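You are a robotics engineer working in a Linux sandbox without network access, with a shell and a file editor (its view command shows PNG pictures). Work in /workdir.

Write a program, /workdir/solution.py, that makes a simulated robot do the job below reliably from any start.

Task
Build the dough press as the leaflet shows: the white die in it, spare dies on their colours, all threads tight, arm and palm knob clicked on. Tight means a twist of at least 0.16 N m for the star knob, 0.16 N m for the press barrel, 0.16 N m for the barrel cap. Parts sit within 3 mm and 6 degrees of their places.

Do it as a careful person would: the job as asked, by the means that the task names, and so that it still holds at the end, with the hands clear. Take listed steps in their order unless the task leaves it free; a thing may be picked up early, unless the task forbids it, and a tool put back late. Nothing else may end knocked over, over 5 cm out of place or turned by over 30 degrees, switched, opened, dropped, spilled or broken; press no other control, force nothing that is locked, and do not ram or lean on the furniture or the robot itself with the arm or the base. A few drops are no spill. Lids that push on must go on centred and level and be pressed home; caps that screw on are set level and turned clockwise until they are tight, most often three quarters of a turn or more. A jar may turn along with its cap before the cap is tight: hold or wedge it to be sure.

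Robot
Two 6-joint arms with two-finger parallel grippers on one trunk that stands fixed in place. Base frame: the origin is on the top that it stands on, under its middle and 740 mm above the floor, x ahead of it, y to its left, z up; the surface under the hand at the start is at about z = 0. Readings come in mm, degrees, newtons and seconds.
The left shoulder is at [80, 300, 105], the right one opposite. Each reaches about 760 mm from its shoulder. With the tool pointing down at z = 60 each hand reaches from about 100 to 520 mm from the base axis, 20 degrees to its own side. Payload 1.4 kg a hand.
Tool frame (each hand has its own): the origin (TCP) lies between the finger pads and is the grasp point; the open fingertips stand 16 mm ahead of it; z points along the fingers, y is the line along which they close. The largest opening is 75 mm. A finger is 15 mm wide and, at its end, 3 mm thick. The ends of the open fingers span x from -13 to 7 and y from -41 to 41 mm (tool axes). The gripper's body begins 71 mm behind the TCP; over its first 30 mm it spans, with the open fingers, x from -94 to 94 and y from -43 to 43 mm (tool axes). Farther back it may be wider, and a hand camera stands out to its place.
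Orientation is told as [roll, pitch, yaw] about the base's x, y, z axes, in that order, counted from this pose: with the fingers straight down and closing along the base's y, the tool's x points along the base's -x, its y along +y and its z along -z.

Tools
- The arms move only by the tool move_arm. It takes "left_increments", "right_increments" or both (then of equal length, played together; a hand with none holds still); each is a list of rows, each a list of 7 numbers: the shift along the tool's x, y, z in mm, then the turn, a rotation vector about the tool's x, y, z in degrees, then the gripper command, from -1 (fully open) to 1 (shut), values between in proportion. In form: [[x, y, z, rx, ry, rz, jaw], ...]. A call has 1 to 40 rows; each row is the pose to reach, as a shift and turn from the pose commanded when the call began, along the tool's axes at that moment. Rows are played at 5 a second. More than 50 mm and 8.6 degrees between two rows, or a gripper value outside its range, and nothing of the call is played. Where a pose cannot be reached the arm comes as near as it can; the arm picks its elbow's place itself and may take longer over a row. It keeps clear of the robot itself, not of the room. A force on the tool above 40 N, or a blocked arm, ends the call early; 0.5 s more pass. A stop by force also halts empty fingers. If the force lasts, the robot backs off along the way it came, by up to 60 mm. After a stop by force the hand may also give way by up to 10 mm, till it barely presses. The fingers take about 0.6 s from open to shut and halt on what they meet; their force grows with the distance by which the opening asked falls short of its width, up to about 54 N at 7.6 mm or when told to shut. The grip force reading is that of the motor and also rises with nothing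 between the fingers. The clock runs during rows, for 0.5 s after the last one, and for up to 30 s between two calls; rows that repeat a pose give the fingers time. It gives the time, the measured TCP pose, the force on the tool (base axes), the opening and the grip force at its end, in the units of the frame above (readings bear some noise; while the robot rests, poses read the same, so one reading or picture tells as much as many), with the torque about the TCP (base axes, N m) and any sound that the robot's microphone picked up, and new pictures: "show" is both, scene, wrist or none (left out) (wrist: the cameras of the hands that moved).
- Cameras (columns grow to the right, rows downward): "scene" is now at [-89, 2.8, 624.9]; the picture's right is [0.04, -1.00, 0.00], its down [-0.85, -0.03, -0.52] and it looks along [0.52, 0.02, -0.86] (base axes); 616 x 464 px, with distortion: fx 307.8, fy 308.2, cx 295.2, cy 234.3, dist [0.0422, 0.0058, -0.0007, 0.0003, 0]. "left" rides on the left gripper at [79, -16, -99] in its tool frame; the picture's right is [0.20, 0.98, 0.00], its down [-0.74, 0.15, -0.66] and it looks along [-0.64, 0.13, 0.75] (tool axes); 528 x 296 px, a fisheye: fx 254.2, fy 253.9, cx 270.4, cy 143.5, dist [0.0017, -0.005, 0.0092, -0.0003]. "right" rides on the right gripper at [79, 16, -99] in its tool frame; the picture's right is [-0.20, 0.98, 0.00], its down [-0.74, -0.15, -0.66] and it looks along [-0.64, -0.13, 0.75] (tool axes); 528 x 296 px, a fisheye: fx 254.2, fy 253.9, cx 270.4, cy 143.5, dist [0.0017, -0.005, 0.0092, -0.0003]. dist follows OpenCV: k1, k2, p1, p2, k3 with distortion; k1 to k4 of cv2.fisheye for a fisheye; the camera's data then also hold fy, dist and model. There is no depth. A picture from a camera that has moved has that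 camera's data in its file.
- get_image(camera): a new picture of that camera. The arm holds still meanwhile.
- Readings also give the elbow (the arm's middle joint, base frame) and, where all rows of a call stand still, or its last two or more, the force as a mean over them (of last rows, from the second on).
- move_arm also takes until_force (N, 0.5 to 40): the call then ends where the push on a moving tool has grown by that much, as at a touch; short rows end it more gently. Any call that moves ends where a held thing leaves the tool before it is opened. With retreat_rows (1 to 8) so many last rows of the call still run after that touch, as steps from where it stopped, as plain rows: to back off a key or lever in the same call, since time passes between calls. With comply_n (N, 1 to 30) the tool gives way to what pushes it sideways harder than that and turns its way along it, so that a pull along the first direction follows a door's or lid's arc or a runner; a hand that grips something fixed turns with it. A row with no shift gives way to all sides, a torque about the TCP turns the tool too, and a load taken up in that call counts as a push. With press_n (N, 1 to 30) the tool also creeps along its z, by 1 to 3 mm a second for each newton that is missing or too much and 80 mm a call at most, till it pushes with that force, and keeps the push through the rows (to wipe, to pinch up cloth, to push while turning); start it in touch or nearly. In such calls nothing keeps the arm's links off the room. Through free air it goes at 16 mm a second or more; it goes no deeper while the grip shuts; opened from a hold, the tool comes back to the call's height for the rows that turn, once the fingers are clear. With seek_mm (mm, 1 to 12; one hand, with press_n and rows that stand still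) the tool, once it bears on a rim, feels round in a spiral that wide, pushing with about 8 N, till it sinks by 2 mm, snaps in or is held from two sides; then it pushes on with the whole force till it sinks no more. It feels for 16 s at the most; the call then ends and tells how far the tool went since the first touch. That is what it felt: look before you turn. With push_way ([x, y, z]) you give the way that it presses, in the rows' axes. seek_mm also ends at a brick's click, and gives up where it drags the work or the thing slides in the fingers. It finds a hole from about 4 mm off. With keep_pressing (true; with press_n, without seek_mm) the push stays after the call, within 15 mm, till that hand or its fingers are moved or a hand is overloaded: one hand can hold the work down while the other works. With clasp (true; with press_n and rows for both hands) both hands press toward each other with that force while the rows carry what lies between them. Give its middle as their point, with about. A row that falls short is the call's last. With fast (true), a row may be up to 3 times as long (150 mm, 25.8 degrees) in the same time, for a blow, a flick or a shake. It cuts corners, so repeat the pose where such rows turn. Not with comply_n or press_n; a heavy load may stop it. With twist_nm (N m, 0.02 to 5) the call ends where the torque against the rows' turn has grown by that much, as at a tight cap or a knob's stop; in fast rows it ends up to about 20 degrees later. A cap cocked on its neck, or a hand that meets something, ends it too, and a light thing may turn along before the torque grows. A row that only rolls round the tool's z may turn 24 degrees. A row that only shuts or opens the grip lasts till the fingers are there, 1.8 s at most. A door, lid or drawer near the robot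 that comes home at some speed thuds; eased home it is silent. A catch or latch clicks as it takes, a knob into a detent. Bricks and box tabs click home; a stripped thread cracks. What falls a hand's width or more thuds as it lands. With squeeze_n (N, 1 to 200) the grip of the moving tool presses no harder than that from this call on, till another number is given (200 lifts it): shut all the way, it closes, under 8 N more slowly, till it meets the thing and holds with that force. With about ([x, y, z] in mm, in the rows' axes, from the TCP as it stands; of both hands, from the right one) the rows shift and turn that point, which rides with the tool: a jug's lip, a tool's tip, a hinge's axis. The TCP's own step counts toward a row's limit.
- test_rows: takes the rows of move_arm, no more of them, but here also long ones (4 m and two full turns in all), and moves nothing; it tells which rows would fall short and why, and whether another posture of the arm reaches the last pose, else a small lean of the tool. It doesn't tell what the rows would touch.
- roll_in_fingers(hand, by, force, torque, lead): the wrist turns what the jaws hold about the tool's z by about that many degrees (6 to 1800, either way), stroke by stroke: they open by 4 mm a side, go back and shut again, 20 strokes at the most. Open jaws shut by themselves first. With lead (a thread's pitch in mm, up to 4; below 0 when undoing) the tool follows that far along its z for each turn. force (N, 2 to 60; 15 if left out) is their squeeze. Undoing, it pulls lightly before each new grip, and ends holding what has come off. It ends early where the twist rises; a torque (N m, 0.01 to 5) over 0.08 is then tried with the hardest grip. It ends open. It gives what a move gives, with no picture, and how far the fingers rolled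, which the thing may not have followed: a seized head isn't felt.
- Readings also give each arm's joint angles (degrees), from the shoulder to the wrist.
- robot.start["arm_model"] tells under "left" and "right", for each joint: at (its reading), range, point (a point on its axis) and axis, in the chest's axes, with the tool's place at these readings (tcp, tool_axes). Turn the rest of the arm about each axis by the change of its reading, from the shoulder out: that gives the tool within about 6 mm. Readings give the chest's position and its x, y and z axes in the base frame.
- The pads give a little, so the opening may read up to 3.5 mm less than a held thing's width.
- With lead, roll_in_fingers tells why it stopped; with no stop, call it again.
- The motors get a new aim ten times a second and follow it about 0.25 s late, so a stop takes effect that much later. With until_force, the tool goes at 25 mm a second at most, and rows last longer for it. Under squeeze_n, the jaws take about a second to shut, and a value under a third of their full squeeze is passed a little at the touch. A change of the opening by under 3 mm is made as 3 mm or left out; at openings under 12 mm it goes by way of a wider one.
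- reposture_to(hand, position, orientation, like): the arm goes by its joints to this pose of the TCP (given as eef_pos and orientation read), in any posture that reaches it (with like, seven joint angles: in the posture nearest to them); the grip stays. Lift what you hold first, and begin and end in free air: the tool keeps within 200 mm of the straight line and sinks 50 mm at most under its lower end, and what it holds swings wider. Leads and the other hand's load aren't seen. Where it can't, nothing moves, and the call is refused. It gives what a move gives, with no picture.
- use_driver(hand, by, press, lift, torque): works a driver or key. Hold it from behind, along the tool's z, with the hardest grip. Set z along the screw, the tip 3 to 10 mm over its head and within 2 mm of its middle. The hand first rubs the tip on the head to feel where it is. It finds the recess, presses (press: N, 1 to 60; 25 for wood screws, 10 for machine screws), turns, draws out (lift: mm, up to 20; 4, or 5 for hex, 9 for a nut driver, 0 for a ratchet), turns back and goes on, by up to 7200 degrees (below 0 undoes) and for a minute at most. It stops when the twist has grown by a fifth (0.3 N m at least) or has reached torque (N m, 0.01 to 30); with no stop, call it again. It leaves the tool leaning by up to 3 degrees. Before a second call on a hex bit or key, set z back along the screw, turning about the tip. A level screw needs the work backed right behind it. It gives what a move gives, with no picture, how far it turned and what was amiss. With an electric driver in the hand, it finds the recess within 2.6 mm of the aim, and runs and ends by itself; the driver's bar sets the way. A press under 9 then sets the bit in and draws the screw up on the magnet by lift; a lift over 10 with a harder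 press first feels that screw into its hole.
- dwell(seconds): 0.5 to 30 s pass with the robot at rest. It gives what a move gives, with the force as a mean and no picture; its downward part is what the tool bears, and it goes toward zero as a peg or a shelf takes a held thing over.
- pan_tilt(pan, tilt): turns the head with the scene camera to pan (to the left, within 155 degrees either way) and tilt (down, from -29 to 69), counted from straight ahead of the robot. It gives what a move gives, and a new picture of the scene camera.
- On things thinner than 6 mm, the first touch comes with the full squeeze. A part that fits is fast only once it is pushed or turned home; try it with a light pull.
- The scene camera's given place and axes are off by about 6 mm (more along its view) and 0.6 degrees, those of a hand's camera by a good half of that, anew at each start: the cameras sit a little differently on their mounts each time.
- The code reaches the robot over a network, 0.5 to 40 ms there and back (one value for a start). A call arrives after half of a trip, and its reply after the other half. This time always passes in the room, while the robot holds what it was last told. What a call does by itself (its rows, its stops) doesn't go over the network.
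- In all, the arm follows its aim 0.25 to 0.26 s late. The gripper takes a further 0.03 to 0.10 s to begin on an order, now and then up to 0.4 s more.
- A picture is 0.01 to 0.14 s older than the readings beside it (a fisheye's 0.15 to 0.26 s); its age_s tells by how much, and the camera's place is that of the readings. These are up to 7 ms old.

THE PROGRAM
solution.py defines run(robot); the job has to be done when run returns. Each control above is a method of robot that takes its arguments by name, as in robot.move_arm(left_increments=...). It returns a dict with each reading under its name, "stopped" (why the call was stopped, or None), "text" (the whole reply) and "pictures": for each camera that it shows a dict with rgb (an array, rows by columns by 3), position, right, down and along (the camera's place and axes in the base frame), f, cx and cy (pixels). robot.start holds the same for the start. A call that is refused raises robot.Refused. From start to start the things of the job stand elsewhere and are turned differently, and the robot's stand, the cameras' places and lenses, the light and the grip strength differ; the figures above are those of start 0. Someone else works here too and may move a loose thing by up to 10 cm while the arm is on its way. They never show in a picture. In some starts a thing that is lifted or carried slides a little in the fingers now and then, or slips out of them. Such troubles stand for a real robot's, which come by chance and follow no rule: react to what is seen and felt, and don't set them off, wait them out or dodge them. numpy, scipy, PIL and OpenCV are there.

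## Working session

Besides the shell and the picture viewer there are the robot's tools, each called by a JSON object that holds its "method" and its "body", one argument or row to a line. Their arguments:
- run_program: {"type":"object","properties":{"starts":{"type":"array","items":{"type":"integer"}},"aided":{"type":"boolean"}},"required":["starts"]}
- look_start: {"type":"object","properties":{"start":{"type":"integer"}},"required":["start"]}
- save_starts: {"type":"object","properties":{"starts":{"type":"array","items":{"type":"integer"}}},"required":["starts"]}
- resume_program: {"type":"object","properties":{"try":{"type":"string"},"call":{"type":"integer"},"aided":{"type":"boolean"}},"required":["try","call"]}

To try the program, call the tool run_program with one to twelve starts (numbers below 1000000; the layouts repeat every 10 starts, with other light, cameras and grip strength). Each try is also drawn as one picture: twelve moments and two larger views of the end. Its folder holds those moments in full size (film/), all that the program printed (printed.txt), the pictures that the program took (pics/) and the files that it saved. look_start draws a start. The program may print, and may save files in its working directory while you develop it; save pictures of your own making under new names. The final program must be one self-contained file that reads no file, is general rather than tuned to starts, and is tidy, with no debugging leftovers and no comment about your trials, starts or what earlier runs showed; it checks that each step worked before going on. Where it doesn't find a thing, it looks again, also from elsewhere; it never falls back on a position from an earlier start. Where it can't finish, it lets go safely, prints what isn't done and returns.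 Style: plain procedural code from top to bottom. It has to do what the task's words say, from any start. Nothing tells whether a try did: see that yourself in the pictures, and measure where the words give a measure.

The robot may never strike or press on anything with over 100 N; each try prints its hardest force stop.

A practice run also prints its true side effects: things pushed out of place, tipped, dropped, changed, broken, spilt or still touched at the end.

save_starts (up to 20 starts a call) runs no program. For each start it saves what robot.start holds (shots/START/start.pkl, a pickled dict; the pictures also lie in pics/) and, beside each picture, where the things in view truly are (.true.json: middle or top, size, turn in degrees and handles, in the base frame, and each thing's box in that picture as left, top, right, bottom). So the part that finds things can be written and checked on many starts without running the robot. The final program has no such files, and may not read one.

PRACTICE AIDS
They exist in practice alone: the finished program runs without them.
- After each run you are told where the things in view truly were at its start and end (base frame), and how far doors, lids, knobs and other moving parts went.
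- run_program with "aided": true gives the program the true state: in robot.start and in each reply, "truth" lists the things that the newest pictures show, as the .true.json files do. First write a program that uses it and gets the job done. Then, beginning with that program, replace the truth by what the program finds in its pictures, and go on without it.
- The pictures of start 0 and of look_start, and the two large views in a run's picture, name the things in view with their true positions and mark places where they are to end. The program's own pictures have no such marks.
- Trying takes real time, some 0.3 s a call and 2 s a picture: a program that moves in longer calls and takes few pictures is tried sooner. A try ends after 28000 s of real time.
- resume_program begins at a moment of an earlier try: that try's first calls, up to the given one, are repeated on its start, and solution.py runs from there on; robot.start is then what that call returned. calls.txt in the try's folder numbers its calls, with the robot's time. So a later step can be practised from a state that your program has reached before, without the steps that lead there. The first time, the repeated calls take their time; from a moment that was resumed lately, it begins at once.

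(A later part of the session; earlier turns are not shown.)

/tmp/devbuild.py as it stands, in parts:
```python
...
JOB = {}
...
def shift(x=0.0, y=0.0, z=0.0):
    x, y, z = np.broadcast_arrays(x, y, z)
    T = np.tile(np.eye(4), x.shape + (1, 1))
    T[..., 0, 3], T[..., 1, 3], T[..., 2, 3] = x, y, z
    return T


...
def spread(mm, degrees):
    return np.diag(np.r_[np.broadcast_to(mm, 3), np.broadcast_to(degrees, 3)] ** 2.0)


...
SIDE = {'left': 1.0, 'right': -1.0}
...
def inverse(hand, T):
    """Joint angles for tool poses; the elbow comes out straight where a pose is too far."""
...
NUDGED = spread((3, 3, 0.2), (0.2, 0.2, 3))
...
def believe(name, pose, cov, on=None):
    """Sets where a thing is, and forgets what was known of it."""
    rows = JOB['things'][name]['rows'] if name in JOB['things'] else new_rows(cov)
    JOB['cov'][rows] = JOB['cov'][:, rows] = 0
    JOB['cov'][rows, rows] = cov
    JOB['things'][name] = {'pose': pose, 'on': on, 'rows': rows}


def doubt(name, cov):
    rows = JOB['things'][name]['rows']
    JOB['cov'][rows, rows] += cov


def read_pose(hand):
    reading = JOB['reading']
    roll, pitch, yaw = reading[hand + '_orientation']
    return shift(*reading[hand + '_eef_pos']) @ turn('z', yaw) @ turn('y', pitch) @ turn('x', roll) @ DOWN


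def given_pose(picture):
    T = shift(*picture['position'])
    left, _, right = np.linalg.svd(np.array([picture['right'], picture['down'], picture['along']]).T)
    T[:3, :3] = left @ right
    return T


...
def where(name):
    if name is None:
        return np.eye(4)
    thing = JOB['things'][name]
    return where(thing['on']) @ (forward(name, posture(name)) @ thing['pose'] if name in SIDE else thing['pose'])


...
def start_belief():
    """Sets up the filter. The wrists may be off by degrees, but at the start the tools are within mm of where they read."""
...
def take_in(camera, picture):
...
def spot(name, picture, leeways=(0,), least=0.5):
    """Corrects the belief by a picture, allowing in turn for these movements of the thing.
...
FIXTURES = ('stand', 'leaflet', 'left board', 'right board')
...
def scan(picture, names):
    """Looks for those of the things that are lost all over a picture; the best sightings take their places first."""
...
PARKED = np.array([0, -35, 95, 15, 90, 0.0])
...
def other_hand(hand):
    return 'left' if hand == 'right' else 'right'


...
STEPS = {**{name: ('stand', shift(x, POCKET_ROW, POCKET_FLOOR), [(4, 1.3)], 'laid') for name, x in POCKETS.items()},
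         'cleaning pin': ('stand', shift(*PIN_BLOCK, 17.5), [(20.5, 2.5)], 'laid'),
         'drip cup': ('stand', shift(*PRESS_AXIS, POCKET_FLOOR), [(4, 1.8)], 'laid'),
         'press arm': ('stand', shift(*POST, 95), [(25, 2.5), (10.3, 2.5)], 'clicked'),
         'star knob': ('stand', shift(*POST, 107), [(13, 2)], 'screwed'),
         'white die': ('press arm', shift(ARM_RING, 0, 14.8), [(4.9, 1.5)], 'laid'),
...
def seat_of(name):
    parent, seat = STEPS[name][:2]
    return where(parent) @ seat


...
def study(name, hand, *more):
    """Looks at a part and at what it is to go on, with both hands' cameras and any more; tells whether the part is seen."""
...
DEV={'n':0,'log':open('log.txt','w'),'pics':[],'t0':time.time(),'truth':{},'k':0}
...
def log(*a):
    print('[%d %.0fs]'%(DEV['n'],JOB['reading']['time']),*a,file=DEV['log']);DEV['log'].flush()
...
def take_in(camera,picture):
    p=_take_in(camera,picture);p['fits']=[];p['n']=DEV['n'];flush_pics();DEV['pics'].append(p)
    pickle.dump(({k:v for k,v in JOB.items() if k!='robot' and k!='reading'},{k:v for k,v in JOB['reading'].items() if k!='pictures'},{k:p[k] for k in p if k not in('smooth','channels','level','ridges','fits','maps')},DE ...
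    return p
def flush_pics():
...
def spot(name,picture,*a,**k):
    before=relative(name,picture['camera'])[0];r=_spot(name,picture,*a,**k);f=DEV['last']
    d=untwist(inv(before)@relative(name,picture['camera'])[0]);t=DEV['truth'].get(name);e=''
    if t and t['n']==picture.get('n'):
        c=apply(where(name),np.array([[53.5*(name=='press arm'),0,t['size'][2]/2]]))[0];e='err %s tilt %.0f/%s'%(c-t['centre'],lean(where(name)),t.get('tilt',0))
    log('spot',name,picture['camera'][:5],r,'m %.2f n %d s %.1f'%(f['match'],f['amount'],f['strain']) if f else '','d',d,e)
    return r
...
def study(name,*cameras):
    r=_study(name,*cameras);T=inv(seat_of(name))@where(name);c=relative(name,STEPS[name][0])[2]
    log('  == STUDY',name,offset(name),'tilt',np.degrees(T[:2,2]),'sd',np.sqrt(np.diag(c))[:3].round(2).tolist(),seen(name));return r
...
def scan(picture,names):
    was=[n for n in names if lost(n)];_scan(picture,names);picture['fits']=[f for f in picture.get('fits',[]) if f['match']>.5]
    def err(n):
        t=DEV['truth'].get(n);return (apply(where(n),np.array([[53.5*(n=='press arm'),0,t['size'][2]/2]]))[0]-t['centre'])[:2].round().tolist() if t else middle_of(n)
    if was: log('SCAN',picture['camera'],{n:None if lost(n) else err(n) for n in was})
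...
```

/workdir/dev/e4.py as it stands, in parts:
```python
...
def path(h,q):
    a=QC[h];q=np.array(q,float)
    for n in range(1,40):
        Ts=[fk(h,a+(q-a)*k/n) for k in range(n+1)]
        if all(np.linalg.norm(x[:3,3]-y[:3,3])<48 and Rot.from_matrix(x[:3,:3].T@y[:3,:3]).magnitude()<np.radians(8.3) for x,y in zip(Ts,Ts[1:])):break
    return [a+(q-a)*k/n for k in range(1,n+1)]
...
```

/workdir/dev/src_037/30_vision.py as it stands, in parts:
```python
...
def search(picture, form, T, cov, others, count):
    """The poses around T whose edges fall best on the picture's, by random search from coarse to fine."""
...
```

```bash
mkdir -p /tmp/rp && cd /tmp/rp && cat > rp.py <<'EOF'
import json,glob,os,pickle,sys
from PIL import Image
exec(open('/tmp/devbuild.py').read())
S=pickle.load(open('/workdir/shots/343/start.pkl','rb'))
JOB.update(robot=None,reading=dict(S))
start_belief()
mount={h:inv(read_pose(h))@given_pose(S['pictures'][h]) for h in SIDE}
for h in SIDE: spot(h,take_in(h,S['pictures'][h]))
p=take_in('scene',S['pictures']['scene'])
for names in (FIXTURES[:1],FIXTURES): scan(p,names)
D='/workdir/runs/037_start343/pics/'
def load(n):
    f=glob.glob(D+'%03d_*.json'%n)[0];c=f.split('_')[-1][:-5]
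    P=json.load(open(f));P['rgb']=np.array(Image.open(f[:-5]+'.png').convert('RGB'));P.setdefault('model','pinhole');DEV['n']=n
    if c in SIDE:
        JOB[c]['motors']=JOB[c]['command']=inverse(c,given_pose(P)@inv(mount[c]))
    return c,P
def pics(*ns):
    L=[load(n) for n in ns];return [take_in(c,P) for c,P in L]
ns=sorted(int(os.path.basename(f).split('_')[0]) for f in glob.glob(D+'*.json'))
for h in SIDE: JOB[h]['motors']=JOB[h]['command']=PARKED.copy()
for n in [n for n in ns if 0<n<60]:
    c,P=load(n)
    if c in SIDE: o=other_hand(c);JOB[o]['motors']=JOB[o]['command']=PARKED.copy()
    spot('stand',take_in(c,P))
for name in list(STEPS)[:-2]:
    believe(name,STEPS[name][1],spread(0.4,(0.4,0.4,0.7)),STEPS[name][0]);JOB['done'].append(name)
doubt('stand',NUDGED)
def see(ps):
    for p in ps:
        spot('stand',p,(0,NUDGED))
        for o in ('press arm','barrel','plunger'): spot(o,p)
for pair in ((626,627),(628,629),(630,),(643,644),(646,647),(650,651),(655,656),(657,)): see(pics(*pair))
ps=pics(670,671);see(ps)
JOB['reading']['right_opening']=59
believe('barrel cap',inv(where('right'))@seat_of('barrel cap')@shift(z=71),spread(3,3),'right')
Q=[]
def look(c): return Q.pop(0)
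for pair in ((670,671),(673,674),(678,679),(681,682),(685,686)):
    Q[:]=pics(*pair);DEV['pics']=list(Q);study('barrel cap','right');flush_pics()
EOF
OMP_NUM_THREADS=1 python3 rp.py; grep -n "" log.txt | tail -95 | cut -c1-170
```

```text
64:[651 0s] spot barrel left  True m 0.56 n 49 s 1.2 d [-0.5 -0.2 -0.6 -0.1  0.1  0. ] 
65:[651 0s] spot plunger left  True m 0.59 n 44 s 1.2 d [-0.2  0.3 -0.  -0.1 -0.3 -0.1] 
66:[651 0s] spot stand right True m 0.78 n 54 s 0.2 d [-0.1  0.2  0.   0.   0.   0. ] 
67:[651 0s] spot press arm right True m 0.72 n 86 s 0.9 d [-0.1  0.1  0.1 -0.  -0.   0. ] 
68:[651 0s] spot barrel right True m 0.71 n 218 s 0.6 d [-0.1 -0.  -0.1 -0.   0.1  0. ] 
69:[651 0s] spot plunger right True m 0.64 n 39 s 0.1 d [-0. -0.  0.  0. -0.  0.] 
70:[656 0s] spot stand left  None  d [-0. -0.  0. -0.  0.  0.] 
71:[656 0s] spot press arm left  None  d [-0. -0.  0. -0. -0. -0.] 
72:[656 0s] spot barrel left  True m 0.69 n 122 s 3.1 d [-0.8  0.2 -0.6 -0.2  0.3  0.1] 
73:[656 0s] spot plunger left  True m 0.73 n 50 s 0.4 d [-0.3  0.1  0.2 -0.  -0.  -0. ] 
74:[656 0s] spot stand right True m 0.76 n 57 s 0.2 d [-0.1  0.1  0.   0.   0.   0. ] 
75:[656 0s] spot press arm right True m 0.66 n 86 s 0.8 d [-0.1  0.1  0.1 -0.  -0.   0. ] 
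76:[656 0s] spot barrel right True m 0.75 n 219 s 1.8 d [ 0.1 -0.  -0.1 -0.1 -0.1 -0. ] 
77:[656 0s] spot plunger right True m 0.79 n 39 s 2.9 d [ 0.1  0.3 -0.3 -0.1  0.1 -0. ] 
78:[657 0s] spot stand scene True m 0.81 n 381 s 0.8 d [-0.1 -0.1 -0.  -0.   0.1  0.1] 
79:[657 0s] spot press arm scene True m 0.70 n 162 s 0.6 d [ 0.  -0.1 -0.1 -0.   0.   0. ] 
80:[657 0s] spot barrel scene True m 0.79 n 165 s 1.1 d [-0.  -0.  -0.2 -0.  -0.  -0. ] 
81:[657 0s] spot plunger scene None  d [ 0. -0. -0. -0.  0.  0.] 
82:[671 0s] spot stand right None  d [ 0.  0.  0. -0.  0. -0.] 
83:[671 0s] spot press arm right None  d [-0.  0.  0. -0.  0.  0.] 
84:[671 0s] spot barrel right True m 0.62 n 69 s 5.3 d [ 0.3 -3.4 -0.7 -0.1  0.1  0. ] 
85:[671 0s] spot plunger right True m 0.75 n 51 s 2.4 d [-0.1  0.4 -0.8 -0.1  0.3 -0. ] 
86:[671 0s] spot stand left  None  d [ 0. -0.  0.  0. -0. -0.] 
87:[671 0s] spot press arm left  None  d [ 0. -0.  0.  0. -0. -0.] 
88:[671 0s] spot barrel left  True m 0.81 n 132 s 6.3 d [ 0.9 -1.4  0.   0.   0.4 -0.3] 
89:[671 0s] spot plunger left  True m 0.86 n 46 s 0.3 d [-0.  -0.   0.1  0.1  0.1 -0. ] 
90:[671 0s] spot stand right None  d [-0. -0. -0. -0. -0.  0.] 
91:[671 0s] spot press arm right None  d [ 0.  0.  0.  0. -0.  0.] 
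92:[671 0s] spot barrel right True m 0.62 n 69 s 0.4 d [-0.3 -0.2  0.   0.   0.  -0. ] 
93:[671 0s] spot plunger right True m 0.76 n 51 s 0.6 d [-0.   0.1 -0.2 -0.   0.1 -0. ] 
94:[671 0s] spot stand left  None  d [-0.  0.  0.  0.  0.  0.] 
95:[671 0s] spot press arm left  None  d [ 0.  0.  0.  0.  0. -0.] 
96:[671 0s] spot barrel left  True m 0.81 n 132 s 3.2 d [-0.   0.  -0.1 -0.   0.2 -0. ] 
97:[671 0s] spot plunger left  True m 0.86 n 46 s 0.2 d [-0.1  0.   0.1  0.   0.  -0. ] 
98:[671 0s] spot barrel cap right True m 0.85 n 86 s 1.0 d [-2.1 -0.3  3.6  0.2 -0.2 -0. ] 
99:[671 0s] spot barrel cap left  True m 0.79 n 68 s 3.8 d [ 1.3 -0.1 -0.3  0.3 -0.4 -0. ] 
100:[671 0s]    agree 0.84
101:[671 0s]    agree 0.76
102:[671 0s]   == STUDY barrel cap [-1.1 -0.5 74.7] tilt [-0.7 -0.3] sd [0.45, 0.31, 0.25] barrel cap c=None yaw None tilt None (call None)
103:[674 0s] spot stand right None  d [0. 0. 0. 0. 0. 0.] 
104:[674 0s] spot press arm right True m 0.52 n 22 s 0.9 d [-0.1  1.   0.1  0.1  0.  -0.2] 
105:[674 0s] spot barrel right True m 0.59 n 116 s 3.3 d [ 0.4  0.8 -0.2 -0.  -0.3  0.2] 
106:[674 0s] spot plunger right True m 0.73 n 26 s 1.5 d [ 0.3  0.4  0.  -0.1  0.   0.1] 
107:[674 0s] spot stand left  None  d [ 0. -0.  0. -0. -0.  0.] 
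108:[674 0s] spot press arm left  None  d [ 0. -0.  0. -0.  0.  0.] 
109:[674 0s] spot barrel left  True m 0.83 n 131 s 2.8 d [-0.1 -0.  -0.  -0.1  0.2 -0. ] 
110:[674 0s] spot plunger left  True m 0.86 n 26 s 0.8 d [-0.2  0.2 -0.  -0.  -0.   0.1] 
111:[674 0s] spot barrel cap right True m 0.85 n 87 s 0.3 d [-0.1  0.1  0.1 -0.1  0.2  0. ] 
112:[674 0s] spot barrel cap left  True m 0.85 n 48 s 0.4 d [-0.1  0.1 -0.3  0.  -0.1  0. ] 
113:[674 0s]    agree 0.85
114:[674 0s]    agree 0.84
115:[674 0s]   == STUDY barrel cap [-1.2 -1.8 45.2] tilt [-0.1  0.3] sd [0.38, 0.26, 0.24] barrel cap c=None yaw None tilt None (call None)
116:[679 0s] spot stand right None  d [ 0.  0.  0. -0. -0. -0.] 
117:[679 0s] spot press arm right True m 0.55 n 25 s 0.2 d [-0.   0.2  0.   0.  -0.  -0.1] 
118:[679 0s] spot barrel right True m 0.58 n 119 s 8.4 d [-0.9 -1.2  0.1  0.  -0.1 -0.3] 
119:[679 0s] spot plunger right True m 0.66 n 36 s 0.6 d [-0.1  0.1 -0.2  0.   0.   0. ] 
120:[679 0s] spot stand left  None  d [ 0. -0. -0. -0.  0.  0.] 
121:[679 0s] spot press arm left  None  d [-0.  0.  0.  0. -0.  0.] 
122:[679 0s] spot barrel left  True m 0.83 n 130 s 2.2 d [-0.  -0.   0.  -0.   0.1 -0. ] 
123:[679 0s] spot plunger left  True m 0.83 n 32 s 1.6 d [ 0.1 -0.  -0.2 -0.   0.  -0. ] 
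124:[679 0s] spot barrel cap right True m 0.84 n 83 s 0.1 d [ 0.1  0.   0.1 -0.1  0.1  0. ] 
125:[679 0s] spot barrel cap left  True m 0.86 n 60 s 0.5 d [-0.   0.1 -0.2 -0.1  0.  -0. ] 
126:[679 0s]    agree 0.84
127:[679 0s]    agree 0.85
128:[679 0s]   == STUDY barrel cap [ 1.3  0.9 39.4] tilt [-0.3 -0.1] sd [0.35, 0.24, 0.21] barrel cap c=None yaw None tilt None (call None)
129:[682 0s] spot stand right True m 0.78 n 19 s 8.9 d [-2.8 -0.6  1.1 -0.1  0.7  0.1] 
130:[682 0s] spot press arm right True m 0.53 n 28 s 1.4 d [ 0.1 -0.6 -0.1 -0.  -0.   0.1] 
131:[682 0s] spot barrel right True m 0.63 n 93 s 1.2 d [ 0.3 -0.1 -0.5  0.1  0.1 -0. ] 
132:[682 0s] spot plunger right True m 0.71 n 32 s 0.4 d [-0.2  0.  -0.2  0.  -0.   0. ] 
133:[682 0s] spot stand left  None  d [-0.  0. -0. -0.  0.  0.] 
134:[682 0s] spot press arm left  None  d [ 0. -0.  0. -0. -0.  0.] 
135:[682 0s] spot barrel left  True m 0.82 n 93 s 0.9 d [-0.  -0.  -0.1  0.   0.   0. ] 
136:[682 0s] spot plunger left  True m 0.84 n 30 s 0.6 d [ 0.  -0.  -0.1 -0.   0.  -0. ] 
137:[682 0s] spot barrel cap right True m 0.85 n 79 s 0.3 d [ 0.2  0.   0.   0.1 -0.   0. ] 
138:[682 0s] spot barrel cap left  True m 0.84 n 57 s 0.6 d [ 0.5 -0.1  0.2  0.   0.1 -0. ] 
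139:[682 0s]    agree 0.85
140:[682 0s]    agree 0.79
141:[682 0s]   == STUDY barrel cap [ 1.   1.1 15.4] tilt [-0.5 -0.2] sd [0.33, 0.22, 0.2] barrel cap c=None yaw None tilt None (call None)
142:[686 0s] spot stand right True m 0.86 n 22 s 1.8 d [-0.8 -0.2  0.3 -0.1  0.2 -0. ] 
143:[686 0s] spot press arm right True m 0.58 n 32 s 1.3 d [ 0.2 -0.1  0.   0.  -0.   0.1] 
144:[686 0s] spot barrel right True m 0.67 n 62 s 3.2 d [ 0.2  0.1 -0.1  0.1 -0.   0. ] 
145:[686 0s] spot plunger right True m 0.87 n 29 s 0.2 d [-0.1 -0.   0.   0.1 -0.   0. ] 
146:[686 0s] spot stand left  None  d [-0.  0.  0.  0.  0.  0.] 
147:[686 0s] spot press arm left  None  d [ 0.  0. -0.  0.  0. -0.] 
148:[686 0s] spot barrel left  True m 0.88 n 36 s 0.1 d [-0.  0. -0.  0.  0.  0.] 
149:[686 0s] spot plunger left  True m 0.79 n 34 s 0.7 d [ 0.1 -0.   0.1  0.   0.  -0. ] 
150:[686 0s] spot barrel cap right True m 0.82 n 78 s 0.0 d [ 0.   0.1  0.   0.  -0.1 -0. ] 
151:[686 0s] spot barrel cap left  True m 0.72 n 59 s 0.5 d [ 0.2 -0.   0.  -0.1  0.1 -0. ] 
152:[686 0s]    agree 0.81
153:[686 0s]    agree 0.70
154:[686 0s] spot barrel cap right True m 0.81 n 78 s 0.0 d [-0.   0.1  0.   0.  -0.1  0. ] 
155:[686 0s] spot barrel cap left  True m 0.72 n 59 s 0.5 d [ 0.3 -0.1  0.  -0.1  0.1 -0. ] 
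156:[686 0s]    agree 0.81
157:[686 0s]    agree 0.70
158:[686 0s]   == STUDY barrel cap [0.6 0.  7.8] tilt [-0.9 -0. ] sd [0.32, 0.21, 0.21] barrel cap c=None yaw None tilt None (call None)
```

```bash
cd /workdir/runs; python3 - <<'EOF'
import re,glob,numpy as np
rows=[]
for f in glob.glob('03[0-6]_start*/log.txt'):
    for l in open(f):
        m=re.search(r'spot (stand|press arm|barrel|plunger) (left |right) (True|False) m (\S+) n (\d+) s (\S+) d \[(.*?)\]',l)
        if m:
            d=np.array(m[7].split(),float);rows.append((m[1],m[3]=='True',float(m[4]),int(m[5]),float(m[6]),np.linalg.norm(d[:3]),np.linalg.norm(d[3:]),f,l.split(']')[0]))
for name in ('stand','press arm'):
  for lo,hi in ((15,20),(20,25),(25,35),(35,50),(50,80),(80,150),(150,999)):
    R=[r for r in rows if r[0]==name and lo<=r[3]<hi]
    T=[r for r in R if r[1]]
    if T: print(name,lo,hi,len(R),'false',len(R)-len(T),'d>2',sum(r[5]>2 for r in T),'d>4',sum(r[5]>4 for r in T),'rot>1.5',sum(r[6]>1.5 for r in T),'s>10',sum(r[4]>10 for r in T))
for r in rows:
    if r[0]=='stand' and r[3]<50 and r[1] and (r[5]>3.5 or r[6]>1.5): print(r)
EOF
```

```text
stand 15 20 36 false 0 d>2 2 d>4 1 rot>1.5 0 s>10 0
stand 20 25 23 false 0 d>2 4 d>4 3 rot>1.5 1 s>10 2
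stand 25 35 23 false 1 d>2 3 d>4 0 rot>1.5 0 s>10 0
stand 35 50 34 false 0 d>2 1 d>4 0 rot>1.5 0 s>10 0
stand 50 80 128 false 0 d>2 0 d>4 0 rot>1.5 0 s>10 0
stand 80 150 584 false 0 d>2 14 d>4 4 rot>1.5 5 s>10 0
stand 150 999 1802 false 0 d>2 122 d>4 64 rot>1.5 49 s>10 1
press arm 15 20 6 false 2 d>2 0 d>4 0 rot>1.5 0 s>10 0
press arm 20 25 9 false 1 d>2 1 d>4 0 rot>1.5 0 s>10 0
press arm 25 35 65 false 1 d>2 3 d>4 0 rot>1.5 0 s>10 0
press arm 35 50 40 false 0 d>2 1 d>4 0 rot>1.5 0 s>10 0
press arm 50 80 72 false 0 d>2 0 d>4 0 rot>1.5 0 s>10 0
press arm 80 150 352 false 2 d>2 4 d>4 1 rot>1.5 2 s>10 1
press arm 150 999 1539 false 15 d>2 87 d>4 11 rot>1.5 38 s>10 7
('stand', True, 0.88, 24, 12.8, np.float64(11.866338946785566), np.float64(0.9), '030_start285/log.txt', '[680 1196s')
('stand', True, 0.61, 21, 13.5, np.float64(11.526491226735047), np.float64(1.174734012447073), '032_start309/log.txt', '[653 1144s')
('stand', True, 0.62, 19, 6.5, np.float64(7.541883053985921), np.float64(1.140175425099138), '036_start335/log.txt', '[605 1133s')
('stand', True, 0.76, 33, 2.2, np.float64(3.8613469152615645), np.float64(0.3), '031_start294/log.txt', '[129 318s')
('stand', True, 0.63, 22, 3.3, np.float64(5.651548460377916), np.float64(1.913112646970899), '034_start315/log.txt', '[624 1116s')
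```

```bash
cd /workdir/runs; for p in 030_start285:680 032_start309:653 036_start335:605 034_start315:624; do d=${p%:*}; n=${p#*:}; echo "== $p"; awk -F'[][ ]' -v n=$n '$2>=n-3 && $2<=n+4' $d/log.txt | grep -v "agree\|None  d" | cut -c1-150 | head -42; done
```

```text
== 030_start285:680
[677 1195s]    move r 3 {'fast': False} [271.9  55.6 204.7] e [ 54.   7.  85.  50.  67. -27.] F [3.4, 3.4, 4.2] [-0.17, 0.04, -0.09] op 58.2 
[677 1195s]       want [-0.   0.1  8.2] got [0.4 0.5 6.8] tilt [ 0.2 -0. ] f [ 0  0 -2] lead [ 0.2 -0.8  1.  -0.7 -0.7 -0.3]
[678 1196s]    move r 4 {'fast': False} [271.9  56.  205.1] e [ 54.   7.  85.  50.  67. -27.] F [3.2, 3.2, 4.8] [-0.15, 0.09, -0.1] op 58.2 
[678 1196s]       want [0.4 0.5 6.3] got [-0.   0.4  7.3] tilt [ 0.3 -0.1] f [ 0  0 -4] lead [ 0.1 -0.3  1.7  0.4 -0.3 -0.3]
[680 1196s] spot stand right True m 0.88 n 24 s 12.8 d [-11.2  -3.9   0.4  -0.1   0.4  -0.8] 
[680 1196s] spot barrel right True m 0.68 n 51 s 17.5 d [ 7.3  4.8  0.1 -0.1  0.8  0.3] 
[680 1196s] spot plunger right True m 0.85 n 31 s 0.8 d [-0.   0.1  0.3 -0.1  0.1 -0. ] 
[680 1196s] spot stand left  True m 0.73 n 97 s 7.3 d [ 2.3 -0.9  0.1 -0.1 -0.2  0.8] err [1.4 1.2 0.6] tilt 0/0
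[680 1196s] spot press arm left  True m 0.63 n 160 s 2.0 d [ 0.2 -0.1 -0.1 -0.1 -0.  -0.2] err [ 1.1  1.  -0. ] tilt 0/0
[680 1196s] spot barrel left  True m 0.77 n 126 s 0.7 d [ 0.   0.  -0.1  0.   0.   0. ] err [ 1.5 -0.3 -0.8] tilt 1/0
[680 1196s] spot plunger left  True m 0.80 n 29 s 1.2 d [ 0.1 -0.1 -0.   0.1  0.1 -0.1] err [ 2.2 -1.3 -0.9] tilt 1/0
[680 1196s] spot barrel cap right True m 0.85 n 74 s 0.4 d [ 0.  -0.1 -0.1  0.1  0.2 -0. ] 
[680 1196s] spot barrel cap left  True m 0.74 n 63 s 0.9 d [-0.1  0.2 -0.2 -0.  -0.1 -0. ] err [ 2.  -1.   0.4] tilt 0/0
[680 1196s] spot barrel cap right True m 0.85 n 73 s 0.1 d [ 0.5 -0.6 -0.3  0.1  0.2  0. ] 
[680 1196s] spot barrel cap left  True m 0.73 n 66 s 1.4 d [-0.5  0.7 -0.1  0.  -0.1 -0. ] err [ 1.9 -0.9  0.4] tilt 0/0
[680 1196s]   == STUDY barrel cap [0.5 0.  6.7] tilt [-0.8 -0.2] sd [0.33, 0.29, 0.24] barrel cap c=[270.0, 62.0, 194.0] yaw 100.0 tilt 0 (call 680)
[681 1201s]    move l 9 {'fast': True} [339.  300.5 517.3] e [ -1. -36.  95.  17.  87.   0.] F [-0.9, 1.7, -4.8] [0.07, 0.13, -0.05] op 74.9 
[682 1202s]    move r 1 {'fast': False, 'squeeze_n': 22} [271.2  55.9 204.6] e [ 54.   7.  85.  50.  67. -28.] F [2.6, 3.4, 4.2] [-0.1, 0.0, -0.1] op 
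[683 1206s]    move r 15 {'fast': False, 'twist_nm': 0.3} [264.1  61.3 203.5] e [ 70.  19.  67.  71. 123.  54.] F [-0.4, -8.1, -5.6] [-0.14, 0.11, 0.1
[683 1206s]       swing -80 short 0.6 [-1.6  0.1  5.8] h 6.3 tq [-0.14, 0.11, 0.14] grip 22.0 
[684 1207s]    move r 1 {'fast': False, 'squeeze_n': 200} [266.6  58.8 203.8] e [ 69.  19.  67.  71. 123.  54.] F [0.8, -0.5, -0.2] [0.0, 0.01, -0.01]
== 032_start309:653
[650 1140s] spot barrel right True m 0.58 n 113 s 4.4 d [-0.2 -0.5 -0.1 -0.  -0.3  0. ] 
[650 1140s] spot plunger right True m 0.66 n 34 s 2.4 d [-0.  -0.4  0.6  0.2  0.1  0. ] 
[650 1140s] spot stand left  True m 0.76 n 103 s 0.3 d [ 0.1  0.   0.  -0.  -0.   0. ] err [0.7 0.4 0.4] tilt 0/0
[650 1140s] spot press arm left  True m 0.67 n 143 s 1.5 d [-0.  -0.1 -0.1 -0.   0.  -0.1] err [ 0.  -0.  -0.1] tilt 0/0
[650 1140s] spot barrel left  True m 0.77 n 216 s 1.8 d [0.  0.  0.1 0.  0.1 0. ] err [ 0.6  0.5 -0.7] tilt 1/0
[650 1140s] spot plunger left  True m 0.82 n 29 s 2.8 d [ 0.4  0.1  0.  -0.1  0.1  0.1] err [-0.3 -0.3 -1.3] tilt 1/1
[650 1140s] spot barrel cap right True m 0.70 n 78 s 2.9 d [ 0.6  0.1 -0.2  0.4  0.4 -0. ] 
[650 1140s] spot barrel cap left  True m 0.82 n 48 s 1.2 d [ 0.1 -0.4 -0.1 -0.1  0.  -0. ] err [ 1.   0.2 -0.6] tilt 1/1
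[650 1140s] spot barrel cap right True m 0.72 n 77 s 1.4 d [ 0.5  1.  -0.3  0.8  0.6  0. ] 
[650 1140s] spot barrel cap left  True m 0.82 n 47 s 2.1 d [ 0.2 -1.2  0.  -0.3 -0.  -0. ] err [ 1.1  0.2 -0.6] tilt 1/1
[650 1140s]   == STUDY barrel cap [-0.7  2.6 37.6] tilt [0.3 0.4] sd [0.28, 0.35, 0.22] barrel cap c=[335.0, 58.0, 226.0] yaw 78.0 tilt 1 (call 650)
[650 1140s] << feel_in barrel cap right 70.0 45 2.5 
[650 1140s] >> feel_in barrel cap right 70.0 12 2
[651 1144s]    move r 10 {'fast': False} [331.2  52.8 214.2] e [ 49.  17.  68.  56.  67. -30.] F [6.9, 6.2, 4.4] [-0.06, 0.08, 0.05] op 59.0 
[651 1144s]       want [ 0.  0. 15.] got [ 1.2  1.5 14.6] tilt [-0.   0.1] f 0 lead [ 0.3 -1.9  0.8 -1.9  0.6  0.4]
[653 1144s] spot stand right True m 0.61 n 21 s 13.5 d [-10.9  -3.7   0.6  -0.1   0.4   1.1] 
[653 1144s] spot barrel right True m 0.65 n 60 s 7.1 d [ 5.   4.1 -0.4  0.2  0.7 -0.7] 
[653 1144s] spot plunger right True m 0.76 n 30 s 0.3 d [ 0.1  0.  -0.1 -0.2 -0.  -0.1] 
[653 1144s] spot stand left  True m 0.77 n 90 s 4.0 d [ 5.8 -0.3 -0.  -0.1 -0.1  0.3] err [1.6 0.2 0.3] tilt 0/0
[653 1144s] spot press arm left  True m 0.68 n 143 s 5.9 d [-0.2 -0.2  0.1 -0.1 -0.3 -0.4] err [ 0.5  0.  -0.1] tilt 0/0
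[653 1144s] spot barrel left  True m 0.78 n 179 s 2.1 d [ 0.2 -0.1 -0.2  0.1  0.1 -0. ] err [ 1.1  0.  -1.1] tilt 1/0
[653 1144s] spot plunger left  True m 0.78 n 28 s 0.3 d [ 0.  -0.  -0.  -0.   0.1 -0. ] err [ 1.4  0.3 -1.7] tilt 1/0
[653 1144s] spot barrel cap right True m 0.74 n 80 s 0.6 d [ 0.1  0.2  0.   0.2  0.2 -0. ] 
[653 1144s] spot barrel cap left  True m 0.77 n 65 s 0.8 d [-0.1 -0.6  0.1 -0.  -0.  -0. ] err [ 0.7 -0.1 -0.6] tilt 1/1
[653 1144s] spot barrel cap right True m 0.76 n 77 s 0.2 d [-0.   1.  -0.2  0.4  0.3  0. ] 
[653 1144s] spot barrel cap left  True m 0.77 n 65 s 1.5 d [ 0.  -1.3  0.3 -0.1 -0.  -0. ] err [ 0.8  0.1 -0.6] tilt 1/1
[653 1144s]   == STUDY barrel cap [ 1.   0.9 15. ] tilt [-0.6  0.2] sd [0.69, 0.47, 0.29] barrel cap c=[334.0, 56.0, 203.0] yaw 78.0 tilt 1 (call 653)
[654 1146s]    move r 3 {'fast': False} [333.8  51.8 212.3] e [ 48.  17.  70.  55.  66. -31.] F [6.0, 5.6, 4.2] [-0.13, 0.04, -0.06] op 59.0 
[654 1146s]       want [ 0.  0. 14.] got [ 0.8  1.2 13.3] tilt [-0.1 -0.3] f 0 lead [ 0.3 -1.8  0.5 -1.7 -1.  -0.5]
[655 1148s]    move r 2 {'fast': False} [334.   51.8 211.8] e [ 48.  17.  70.  55.  66. -31.] F [-1.5, -1.7, -4.5] [-0.02, -0.03, -0.08] op 59.0 
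[655 1148s]       want [ 0.  0. 14.] got [ 1.   0.9 12.6] tilt [-0.2 -0.2] f 0 lead [ 0.3  0.  -1.7 -0.1 -1.2 -0.3]
[656 1150s]    move r 9 {'fast': False} [333.4  51.9 211.2] e [ 49.  16.  71.  53.  66. -31.] F [6.6, 3.9, 5.8] [-0.16, 0.1, -0.03] op 59.0 
[656 1150s]       want [0.  0.  7.5] got [-0.1  1.3 12. ] tilt [ 0.4 -0.6] f [ 0.   0.  -0.3] lead [ 0.4 -1.2  1.  -1.8 -1.2  0.6]
== 036_start335:605
[602 1130s] spot barrel right True m 0.66 n 112 s 1.7 d [ 0.2 -0.  -0.3 -0.  -0.1 -0. ] 
[602 1130s] spot plunger right True m 0.67 n 34 s 1.1 d [ 0.1  0.  -0.4  0.  -0.1 -0. ] 
[602 1130s] spot stand left  True m 0.76 n 83 s 0.6 d [-0.   0.2 -0.   0.  -0.   0. ] 
[602 1130s] spot press arm left  True m 0.64 n 134 s 0.6 d [-0.1 -0.  -0.   0.   0.  -0. ] 
[602 1130s] spot barrel left  True m 0.79 n 206 s 4.2 d [-0.1  0.2  0.  -0.   0.2  0. ] 
[602 1130s] spot plunger left  True m 0.89 n 27 s 0.3 d [ 0.1 -0.1  0.   0.   0.   0. ] 
[602 1130s] spot barrel cap right True m 0.80 n 81 s 0.5 d [ 0.2  0.1 -0.   0.  -0.1 -0. ] 
[602 1130s] spot barrel cap left  True m 0.83 n 48 s 0.3 d [-0.1  0.  -0.1  0.   0.1 -0. ] 
[602 1130s]   == STUDY barrel cap [ 0.4  0.2 37.1] tilt [-0.2  0.3] sd [0.37, 0.25, 0.21] barrel cap c=None yaw None tilt None (call None)
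[602 1130s] << feel_in barrel cap right 180.0 45 2.5 
[602 1130s] >> feel_in barrel cap right 180.0 12 2
[603 1133s]    move r 9 {'fast': False} [272.6  57.7 211.2] e [ 52.  12.  77.  57.  62. -34.] F [5.8, 4.4, 3.8] [-0.02, 0.05, 0.07] op 59.3 
[603 1133s]       want [ 0.  0. 15.] got [ 0.2  0.1 12.6] tilt [-0.4  0.3] f 0 lead [ 0.1 -1.8  0.8 -1.9  0.6  0.6]
[605 1133s] spot stand right True m 0.62 n 19 s 6.5 d [-7.4 -1.4  0.4 -0.   0.3  1.1] 
[605 1133s] spot barrel right True m 0.69 n 41 s 4.2 d [ 5.2 -0.3  0.3  0.1  0.4 -1.3] 
[605 1133s] spot plunger right True m 0.81 n 32 s 0.9 d [-0.2 -0.1  0.3  0.3 -0.1  0. ] 
[605 1133s] spot stand left  True m 0.78 n 82 s 2.4 d [ 1.4  0.3  0.1  0.1 -0.1  0.4] 
[605 1133s] spot press arm left  True m 0.63 n 135 s 0.3 d [ 0.1 -0.   0.   0.   0.  -0.1] 
[605 1133s] spot barrel left  True m 0.77 n 115 s 1.3 d [ 0.1  0.2  0.  -0.  -0.   0. ] 
[605 1133s] spot plunger left  True m 0.78 n 27 s 0.3 d [ 0.1 -0.1  0.   0.1  0.1 -0. ] 
[605 1133s] spot barrel cap right True m 0.77 n 78 s 0.1 d [ 0.1 -0.1 -0.  -0.  -0.   0. ] 
[605 1133s] spot barrel cap left  True m 0.65 n 64 s 1.7 d [-0.3  0.   0.4  0.1 -0.2  0. ] 
[605 1133s] spot barrel cap right True m 0.79 n 79 s 0.0 d [ 0.8 -0.1 -0.2 -0.1 -0.2 -0. ] 
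[605 1133s] spot barrel cap left  True m 0.64 n 65 s 2.0 d [-0.9  0.1  0.6  0.1 -0.2  0. ] 
[605 1133s]   == STUDY barrel cap [ 1.4  1.  12. ] tilt [-0.8  0.2] sd [0.42, 0.22, 0.26] barrel cap c=None yaw None tilt None (call None)
[606 1135s]    move r 2 {'fast': False} [273.4  57.2 213.7] e [ 52.  11.  77.  57.  62. -33.] F [6.4, 4.8, 3.8] [-0.1, 0.0, -0.02] op 59.3 
[606 1135s]       want [-0. -0. 14.] got [ 0.8  0.9 15.4] tilt [ 0.  -0.4] f 0 lead [ 0.2 -1.7  0.9 -2.  -1.3  0.8]
[607 1136s]    move r 2 {'fast': False} [273.1  57.9 211.3] e [ 52.  11.  78.  56.  62. -33.] F [2.8, 1.2, 2.2] [-0.11, -0.03, -0.05] op 59.3 
[607 1136s]       want [-0. -0. 14.] got [-0.2 -0.1 13.4] tilt [ 0.1 -0. ] f 0 lead [ 0.2  0.1  0.5 -1.6 -1.3  0.7]
[608 1138s]    move r 8 {'fast': False} [272.9  57.2 204.9] e [ 52.  11.  80.  55.  62. -34.] F [4.8, 3.5, 2.8] [-0.14, -0.13, -0.07] op 59.3 
[608 1138s]       want [-0.  -0.   7.5] got [ 0.5 -0.3  6.4] tilt [-0.2 -0.5] f [ 0.   0.  -0.3] lead [ 0.1 -1.3  0.4 -1.6 -1.2  0.5]
== 034_start315:624
[621 1112s] spot barrel right True m 0.62 n 116 s 2.2 d [-0.   0.1 -0.3 -0.1 -0.1 -0. ] 
[621 1112s] spot plunger right True m 0.67 n 34 s 0.2 d [-0.1  0.   0.   0.1 -0.1  0. ] 
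[621 1112s] spot stand left  True m 0.74 n 81 s 0.7 d [-0.2 -0.1 -0.1 -0.   0.   0. ] err [0.2 0.6 0.3] tilt 0/0
[621 1112s] spot press arm left  True m 0.62 n 136 s 3.0 d [-0.   0.   0.1 -0.1 -0.  -0.1] err [-0.   0.8 -0.2] tilt 0/0
[621 1112s] spot barrel left  True m 0.70 n 204 s 5.2 d [-0.   0.1 -0.  -0.1  0.2  0. ] err [ 0.1  1.5 -1.2] tilt 0/0
[621 1112s] spot plunger left  True m 0.79 n 28 s 0.1 d [ 0.1 -0.   0.   0.   0.   0. ] err [ 0.5  0.6 -1.9] tilt 0/0
[621 1112s] spot barrel cap right True m 0.71 n 77 s 2.9 d [ 0.3 -0.6 -0.2  0.3 -0.4 -0. ] 
[621 1112s] spot barrel cap left  True m 0.81 n 49 s 1.8 d [-0.5  0.1 -0.2 -0.1  0.2 -0. ] err [ 0.4  0.7 -0.2] tilt 1/1
[621 1112s] spot barrel cap right True m 0.75 n 76 s 1.4 d [ 1.6 -0.8 -0.4  0.5 -0.8 -0. ] 
[621 1112s] spot barrel cap left  True m 0.79 n 48 s 3.8 d [-1.7  0.3  0.  -0.1  0.3 -0. ] err [ 0.5  0.9 -0.2] tilt 1/1
[621 1112s]   == STUDY barrel cap [ 0.1 -1.2 37.5] tilt [-0.1  0.3] sd [0.38, 0.25, 0.22] barrel cap c=[270.0, 63.0, 225.0] yaw 65.0 tilt 1 (call 621)
[621 1112s] << feel_in barrel cap right 180.0 45 2.5 
[621 1112s] >> feel_in barrel cap right 180.0 12 2
[622 1116s]    move r 9 {'fast': False} [271.5  58.  212.2] e [ 52.  12.  76.  58.  63. -34.] F [5.6, 5.6, 3.3] [-0.04, 0.1, 0.04] op 59.2 
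[622 1116s]       want [-0. -0. 15.] got [ 0.4 -0.6 14.1] tilt [-0.   0.2] f 0 lead [-0.3 -1.4  0.3 -1.5  0.3 -0.3]
[624 1116s] spot stand right True m 0.63 n 22 s 3.3 d [-5.6 -0.7  0.3 -0.1  0.2 -1.9] 
[624 1116s] spot barrel right True m 0.73 n 70 s 2.8 d [ 2.9  1.2 -0.3  0.1  0.5  0. ] 
[624 1116s] spot plunger right True m 0.76 n 30 s 0.8 d [-0.3 -0.1  0.2  0.3 -0.1 -0. ] 
[624 1116s] spot stand left  True m 0.66 n 91 s 5.2 d [ 1.4 -0.7  0.   0.  -0.1  1.8] err [-0.1  1.2  0.3] tilt 1/0
[624 1116s] spot press arm left  True m 0.62 n 140 s 3.3 d [ 0.  -0.  -0.  -0.1 -0.1 -0.1] err [-0.3  0.9 -0.2] tilt 0/0
[624 1116s] spot barrel left  True m 0.70 n 142 s 3.3 d [-0.1  0.2  0.4 -0.1  0.1  0.1] err [-0.   1.4 -1.3] tilt 0/0
[624 1116s] spot plunger left  True m 0.81 n 25 s 0.1 d [ 0. -0.  0.  0.  0.  0.] err [ 0.5  0.5 -1.8] tilt 1/0
[624 1116s] spot barrel cap right True m 0.77 n 79 s 1.3 d [ 0.1  0.5  0.2 -0.4  0.2  0. ] 
[624 1116s] spot barrel cap left  True m 0.73 n 67 s 1.4 d [-0.2 -0.  -0.2  0.  -0.1  0. ] err [-0.3  1.  -0.7] tilt 1/1
[624 1116s] spot barrel cap right True m 0.77 n 73 s 0.6 d [ 2.  -0.4 -0.4  0.3 -0.5  0. ] 
[624 1116s] spot barrel cap left  True m 0.74 n 66 s 4.1 d [-2.   0.4  0.2 -0.1  0.1 -0. ] err [ 0.3  1.1 -0.8] tilt 1/1
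[624 1116s]   == STUDY barrel cap [ 0.3 -0.8 14.1] tilt [-1.  -0.3] sd [0.38, 0.22, 0.2] barrel cap c=[271.0, 62.0, 202.0] yaw 65.0 tilt 1 (call 624)
[625 1118s]    move r 3 {'fast': False} [271.6  58.  211.2] e [ 52.  11.  78.  57.  62. -33.] F [3.8, 5.8, 4.9] [-0.15, -0.05, -0.02] op 59.2 
[625 1118s]       want [-0.  0. 14.] got [ 0.2 -0.2 13.4] tilt [-0.3 -0.4] f 0 lead [-0.5 -1.3  0.2 -1.5 -1.3  0.7]
[626 1121s]    move r 9 {'fast': False} [271.5  58.2 210.3] e [ 52.  11.  78.  56.  62. -33.] F [3.8, 4.4, 5.3] [-0.17, -0.08, -0.07] op 59.2 
[626 1121s]       want [-0.   0.   7.5] got [-0.4 -0.6 12.8] tilt [ 0.3 -0.1] f [ 0.   0.  -0.3] lead [-0.5 -1.3  1.4 -2.2 -1.1  0.8]
[628 1121s] spot stand right None m 0.83 n 10 s 0.4 d [-0.  0.  0. -0. -0. -0.] 
[628 1121s] spot barrel right True m 0.67 n 50 s 1.3 d [ 0.   0.5 -0.1  0.1  0.   0. ] 
[628 1121s] spot plunger right True m 0.81 n 26 s 0.3 d [-0.  -0.1 -0.   0.1 -0.  -0. ] 
[628 1121s] spot stand left  True m 0.70 n 85 s 0.9 d [ 0.1  0.1  0.   0.  -0.   0.1] err [0.1 0.9 0.5] tilt 1/0
[628 1121s] spot press arm left  True m 0.62 n 140 s 3.0 d [ 0.  -0.  -0.1 -0.1 -0.1 -0.1] err [-0.1  0.8 -0.1] tilt 0/0
[628 1121s] spot barrel left  True m 0.72 n 132 s 1.0 d [-0.   0.1  0.1 -0.   0.1  0.1] err [ 0.2  1.2 -1.3] tilt 1/0
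[628 1121s] spot plunger left  True m 0.72 n 26 s 0.2 d [ 0. -0.  0.  0.  0.  0.] err [-0.2  0.2 -1.8] tilt 1/0
[628 1121s] spot barrel cap right True m 0.68 n 75 s 0.3 d [ 0.2  0.1  0.1 -0.2  0.1  0. ] 
[628 1121s] spot barrel cap left  True m 0.68 n 67 s 1.6 d [-0.3  0.  -0.1  0.  -0.2  0. ] err [-0.5  0.4 -0.9] tilt 1/1
[628 1121s] spot barrel cap right True m 0.69 n 74 s 0.3 d [ 1.6 -0.2 -0.2 -0.2 -0.2 -0. ] 
[628 1121s] spot barrel cap left  True m 0.67 n 69 s 2.9 d [-1.5  0.3  0.1  0.  -0.1  0. ] err [-0.5  0.6 -0.9] tilt 1/1
```

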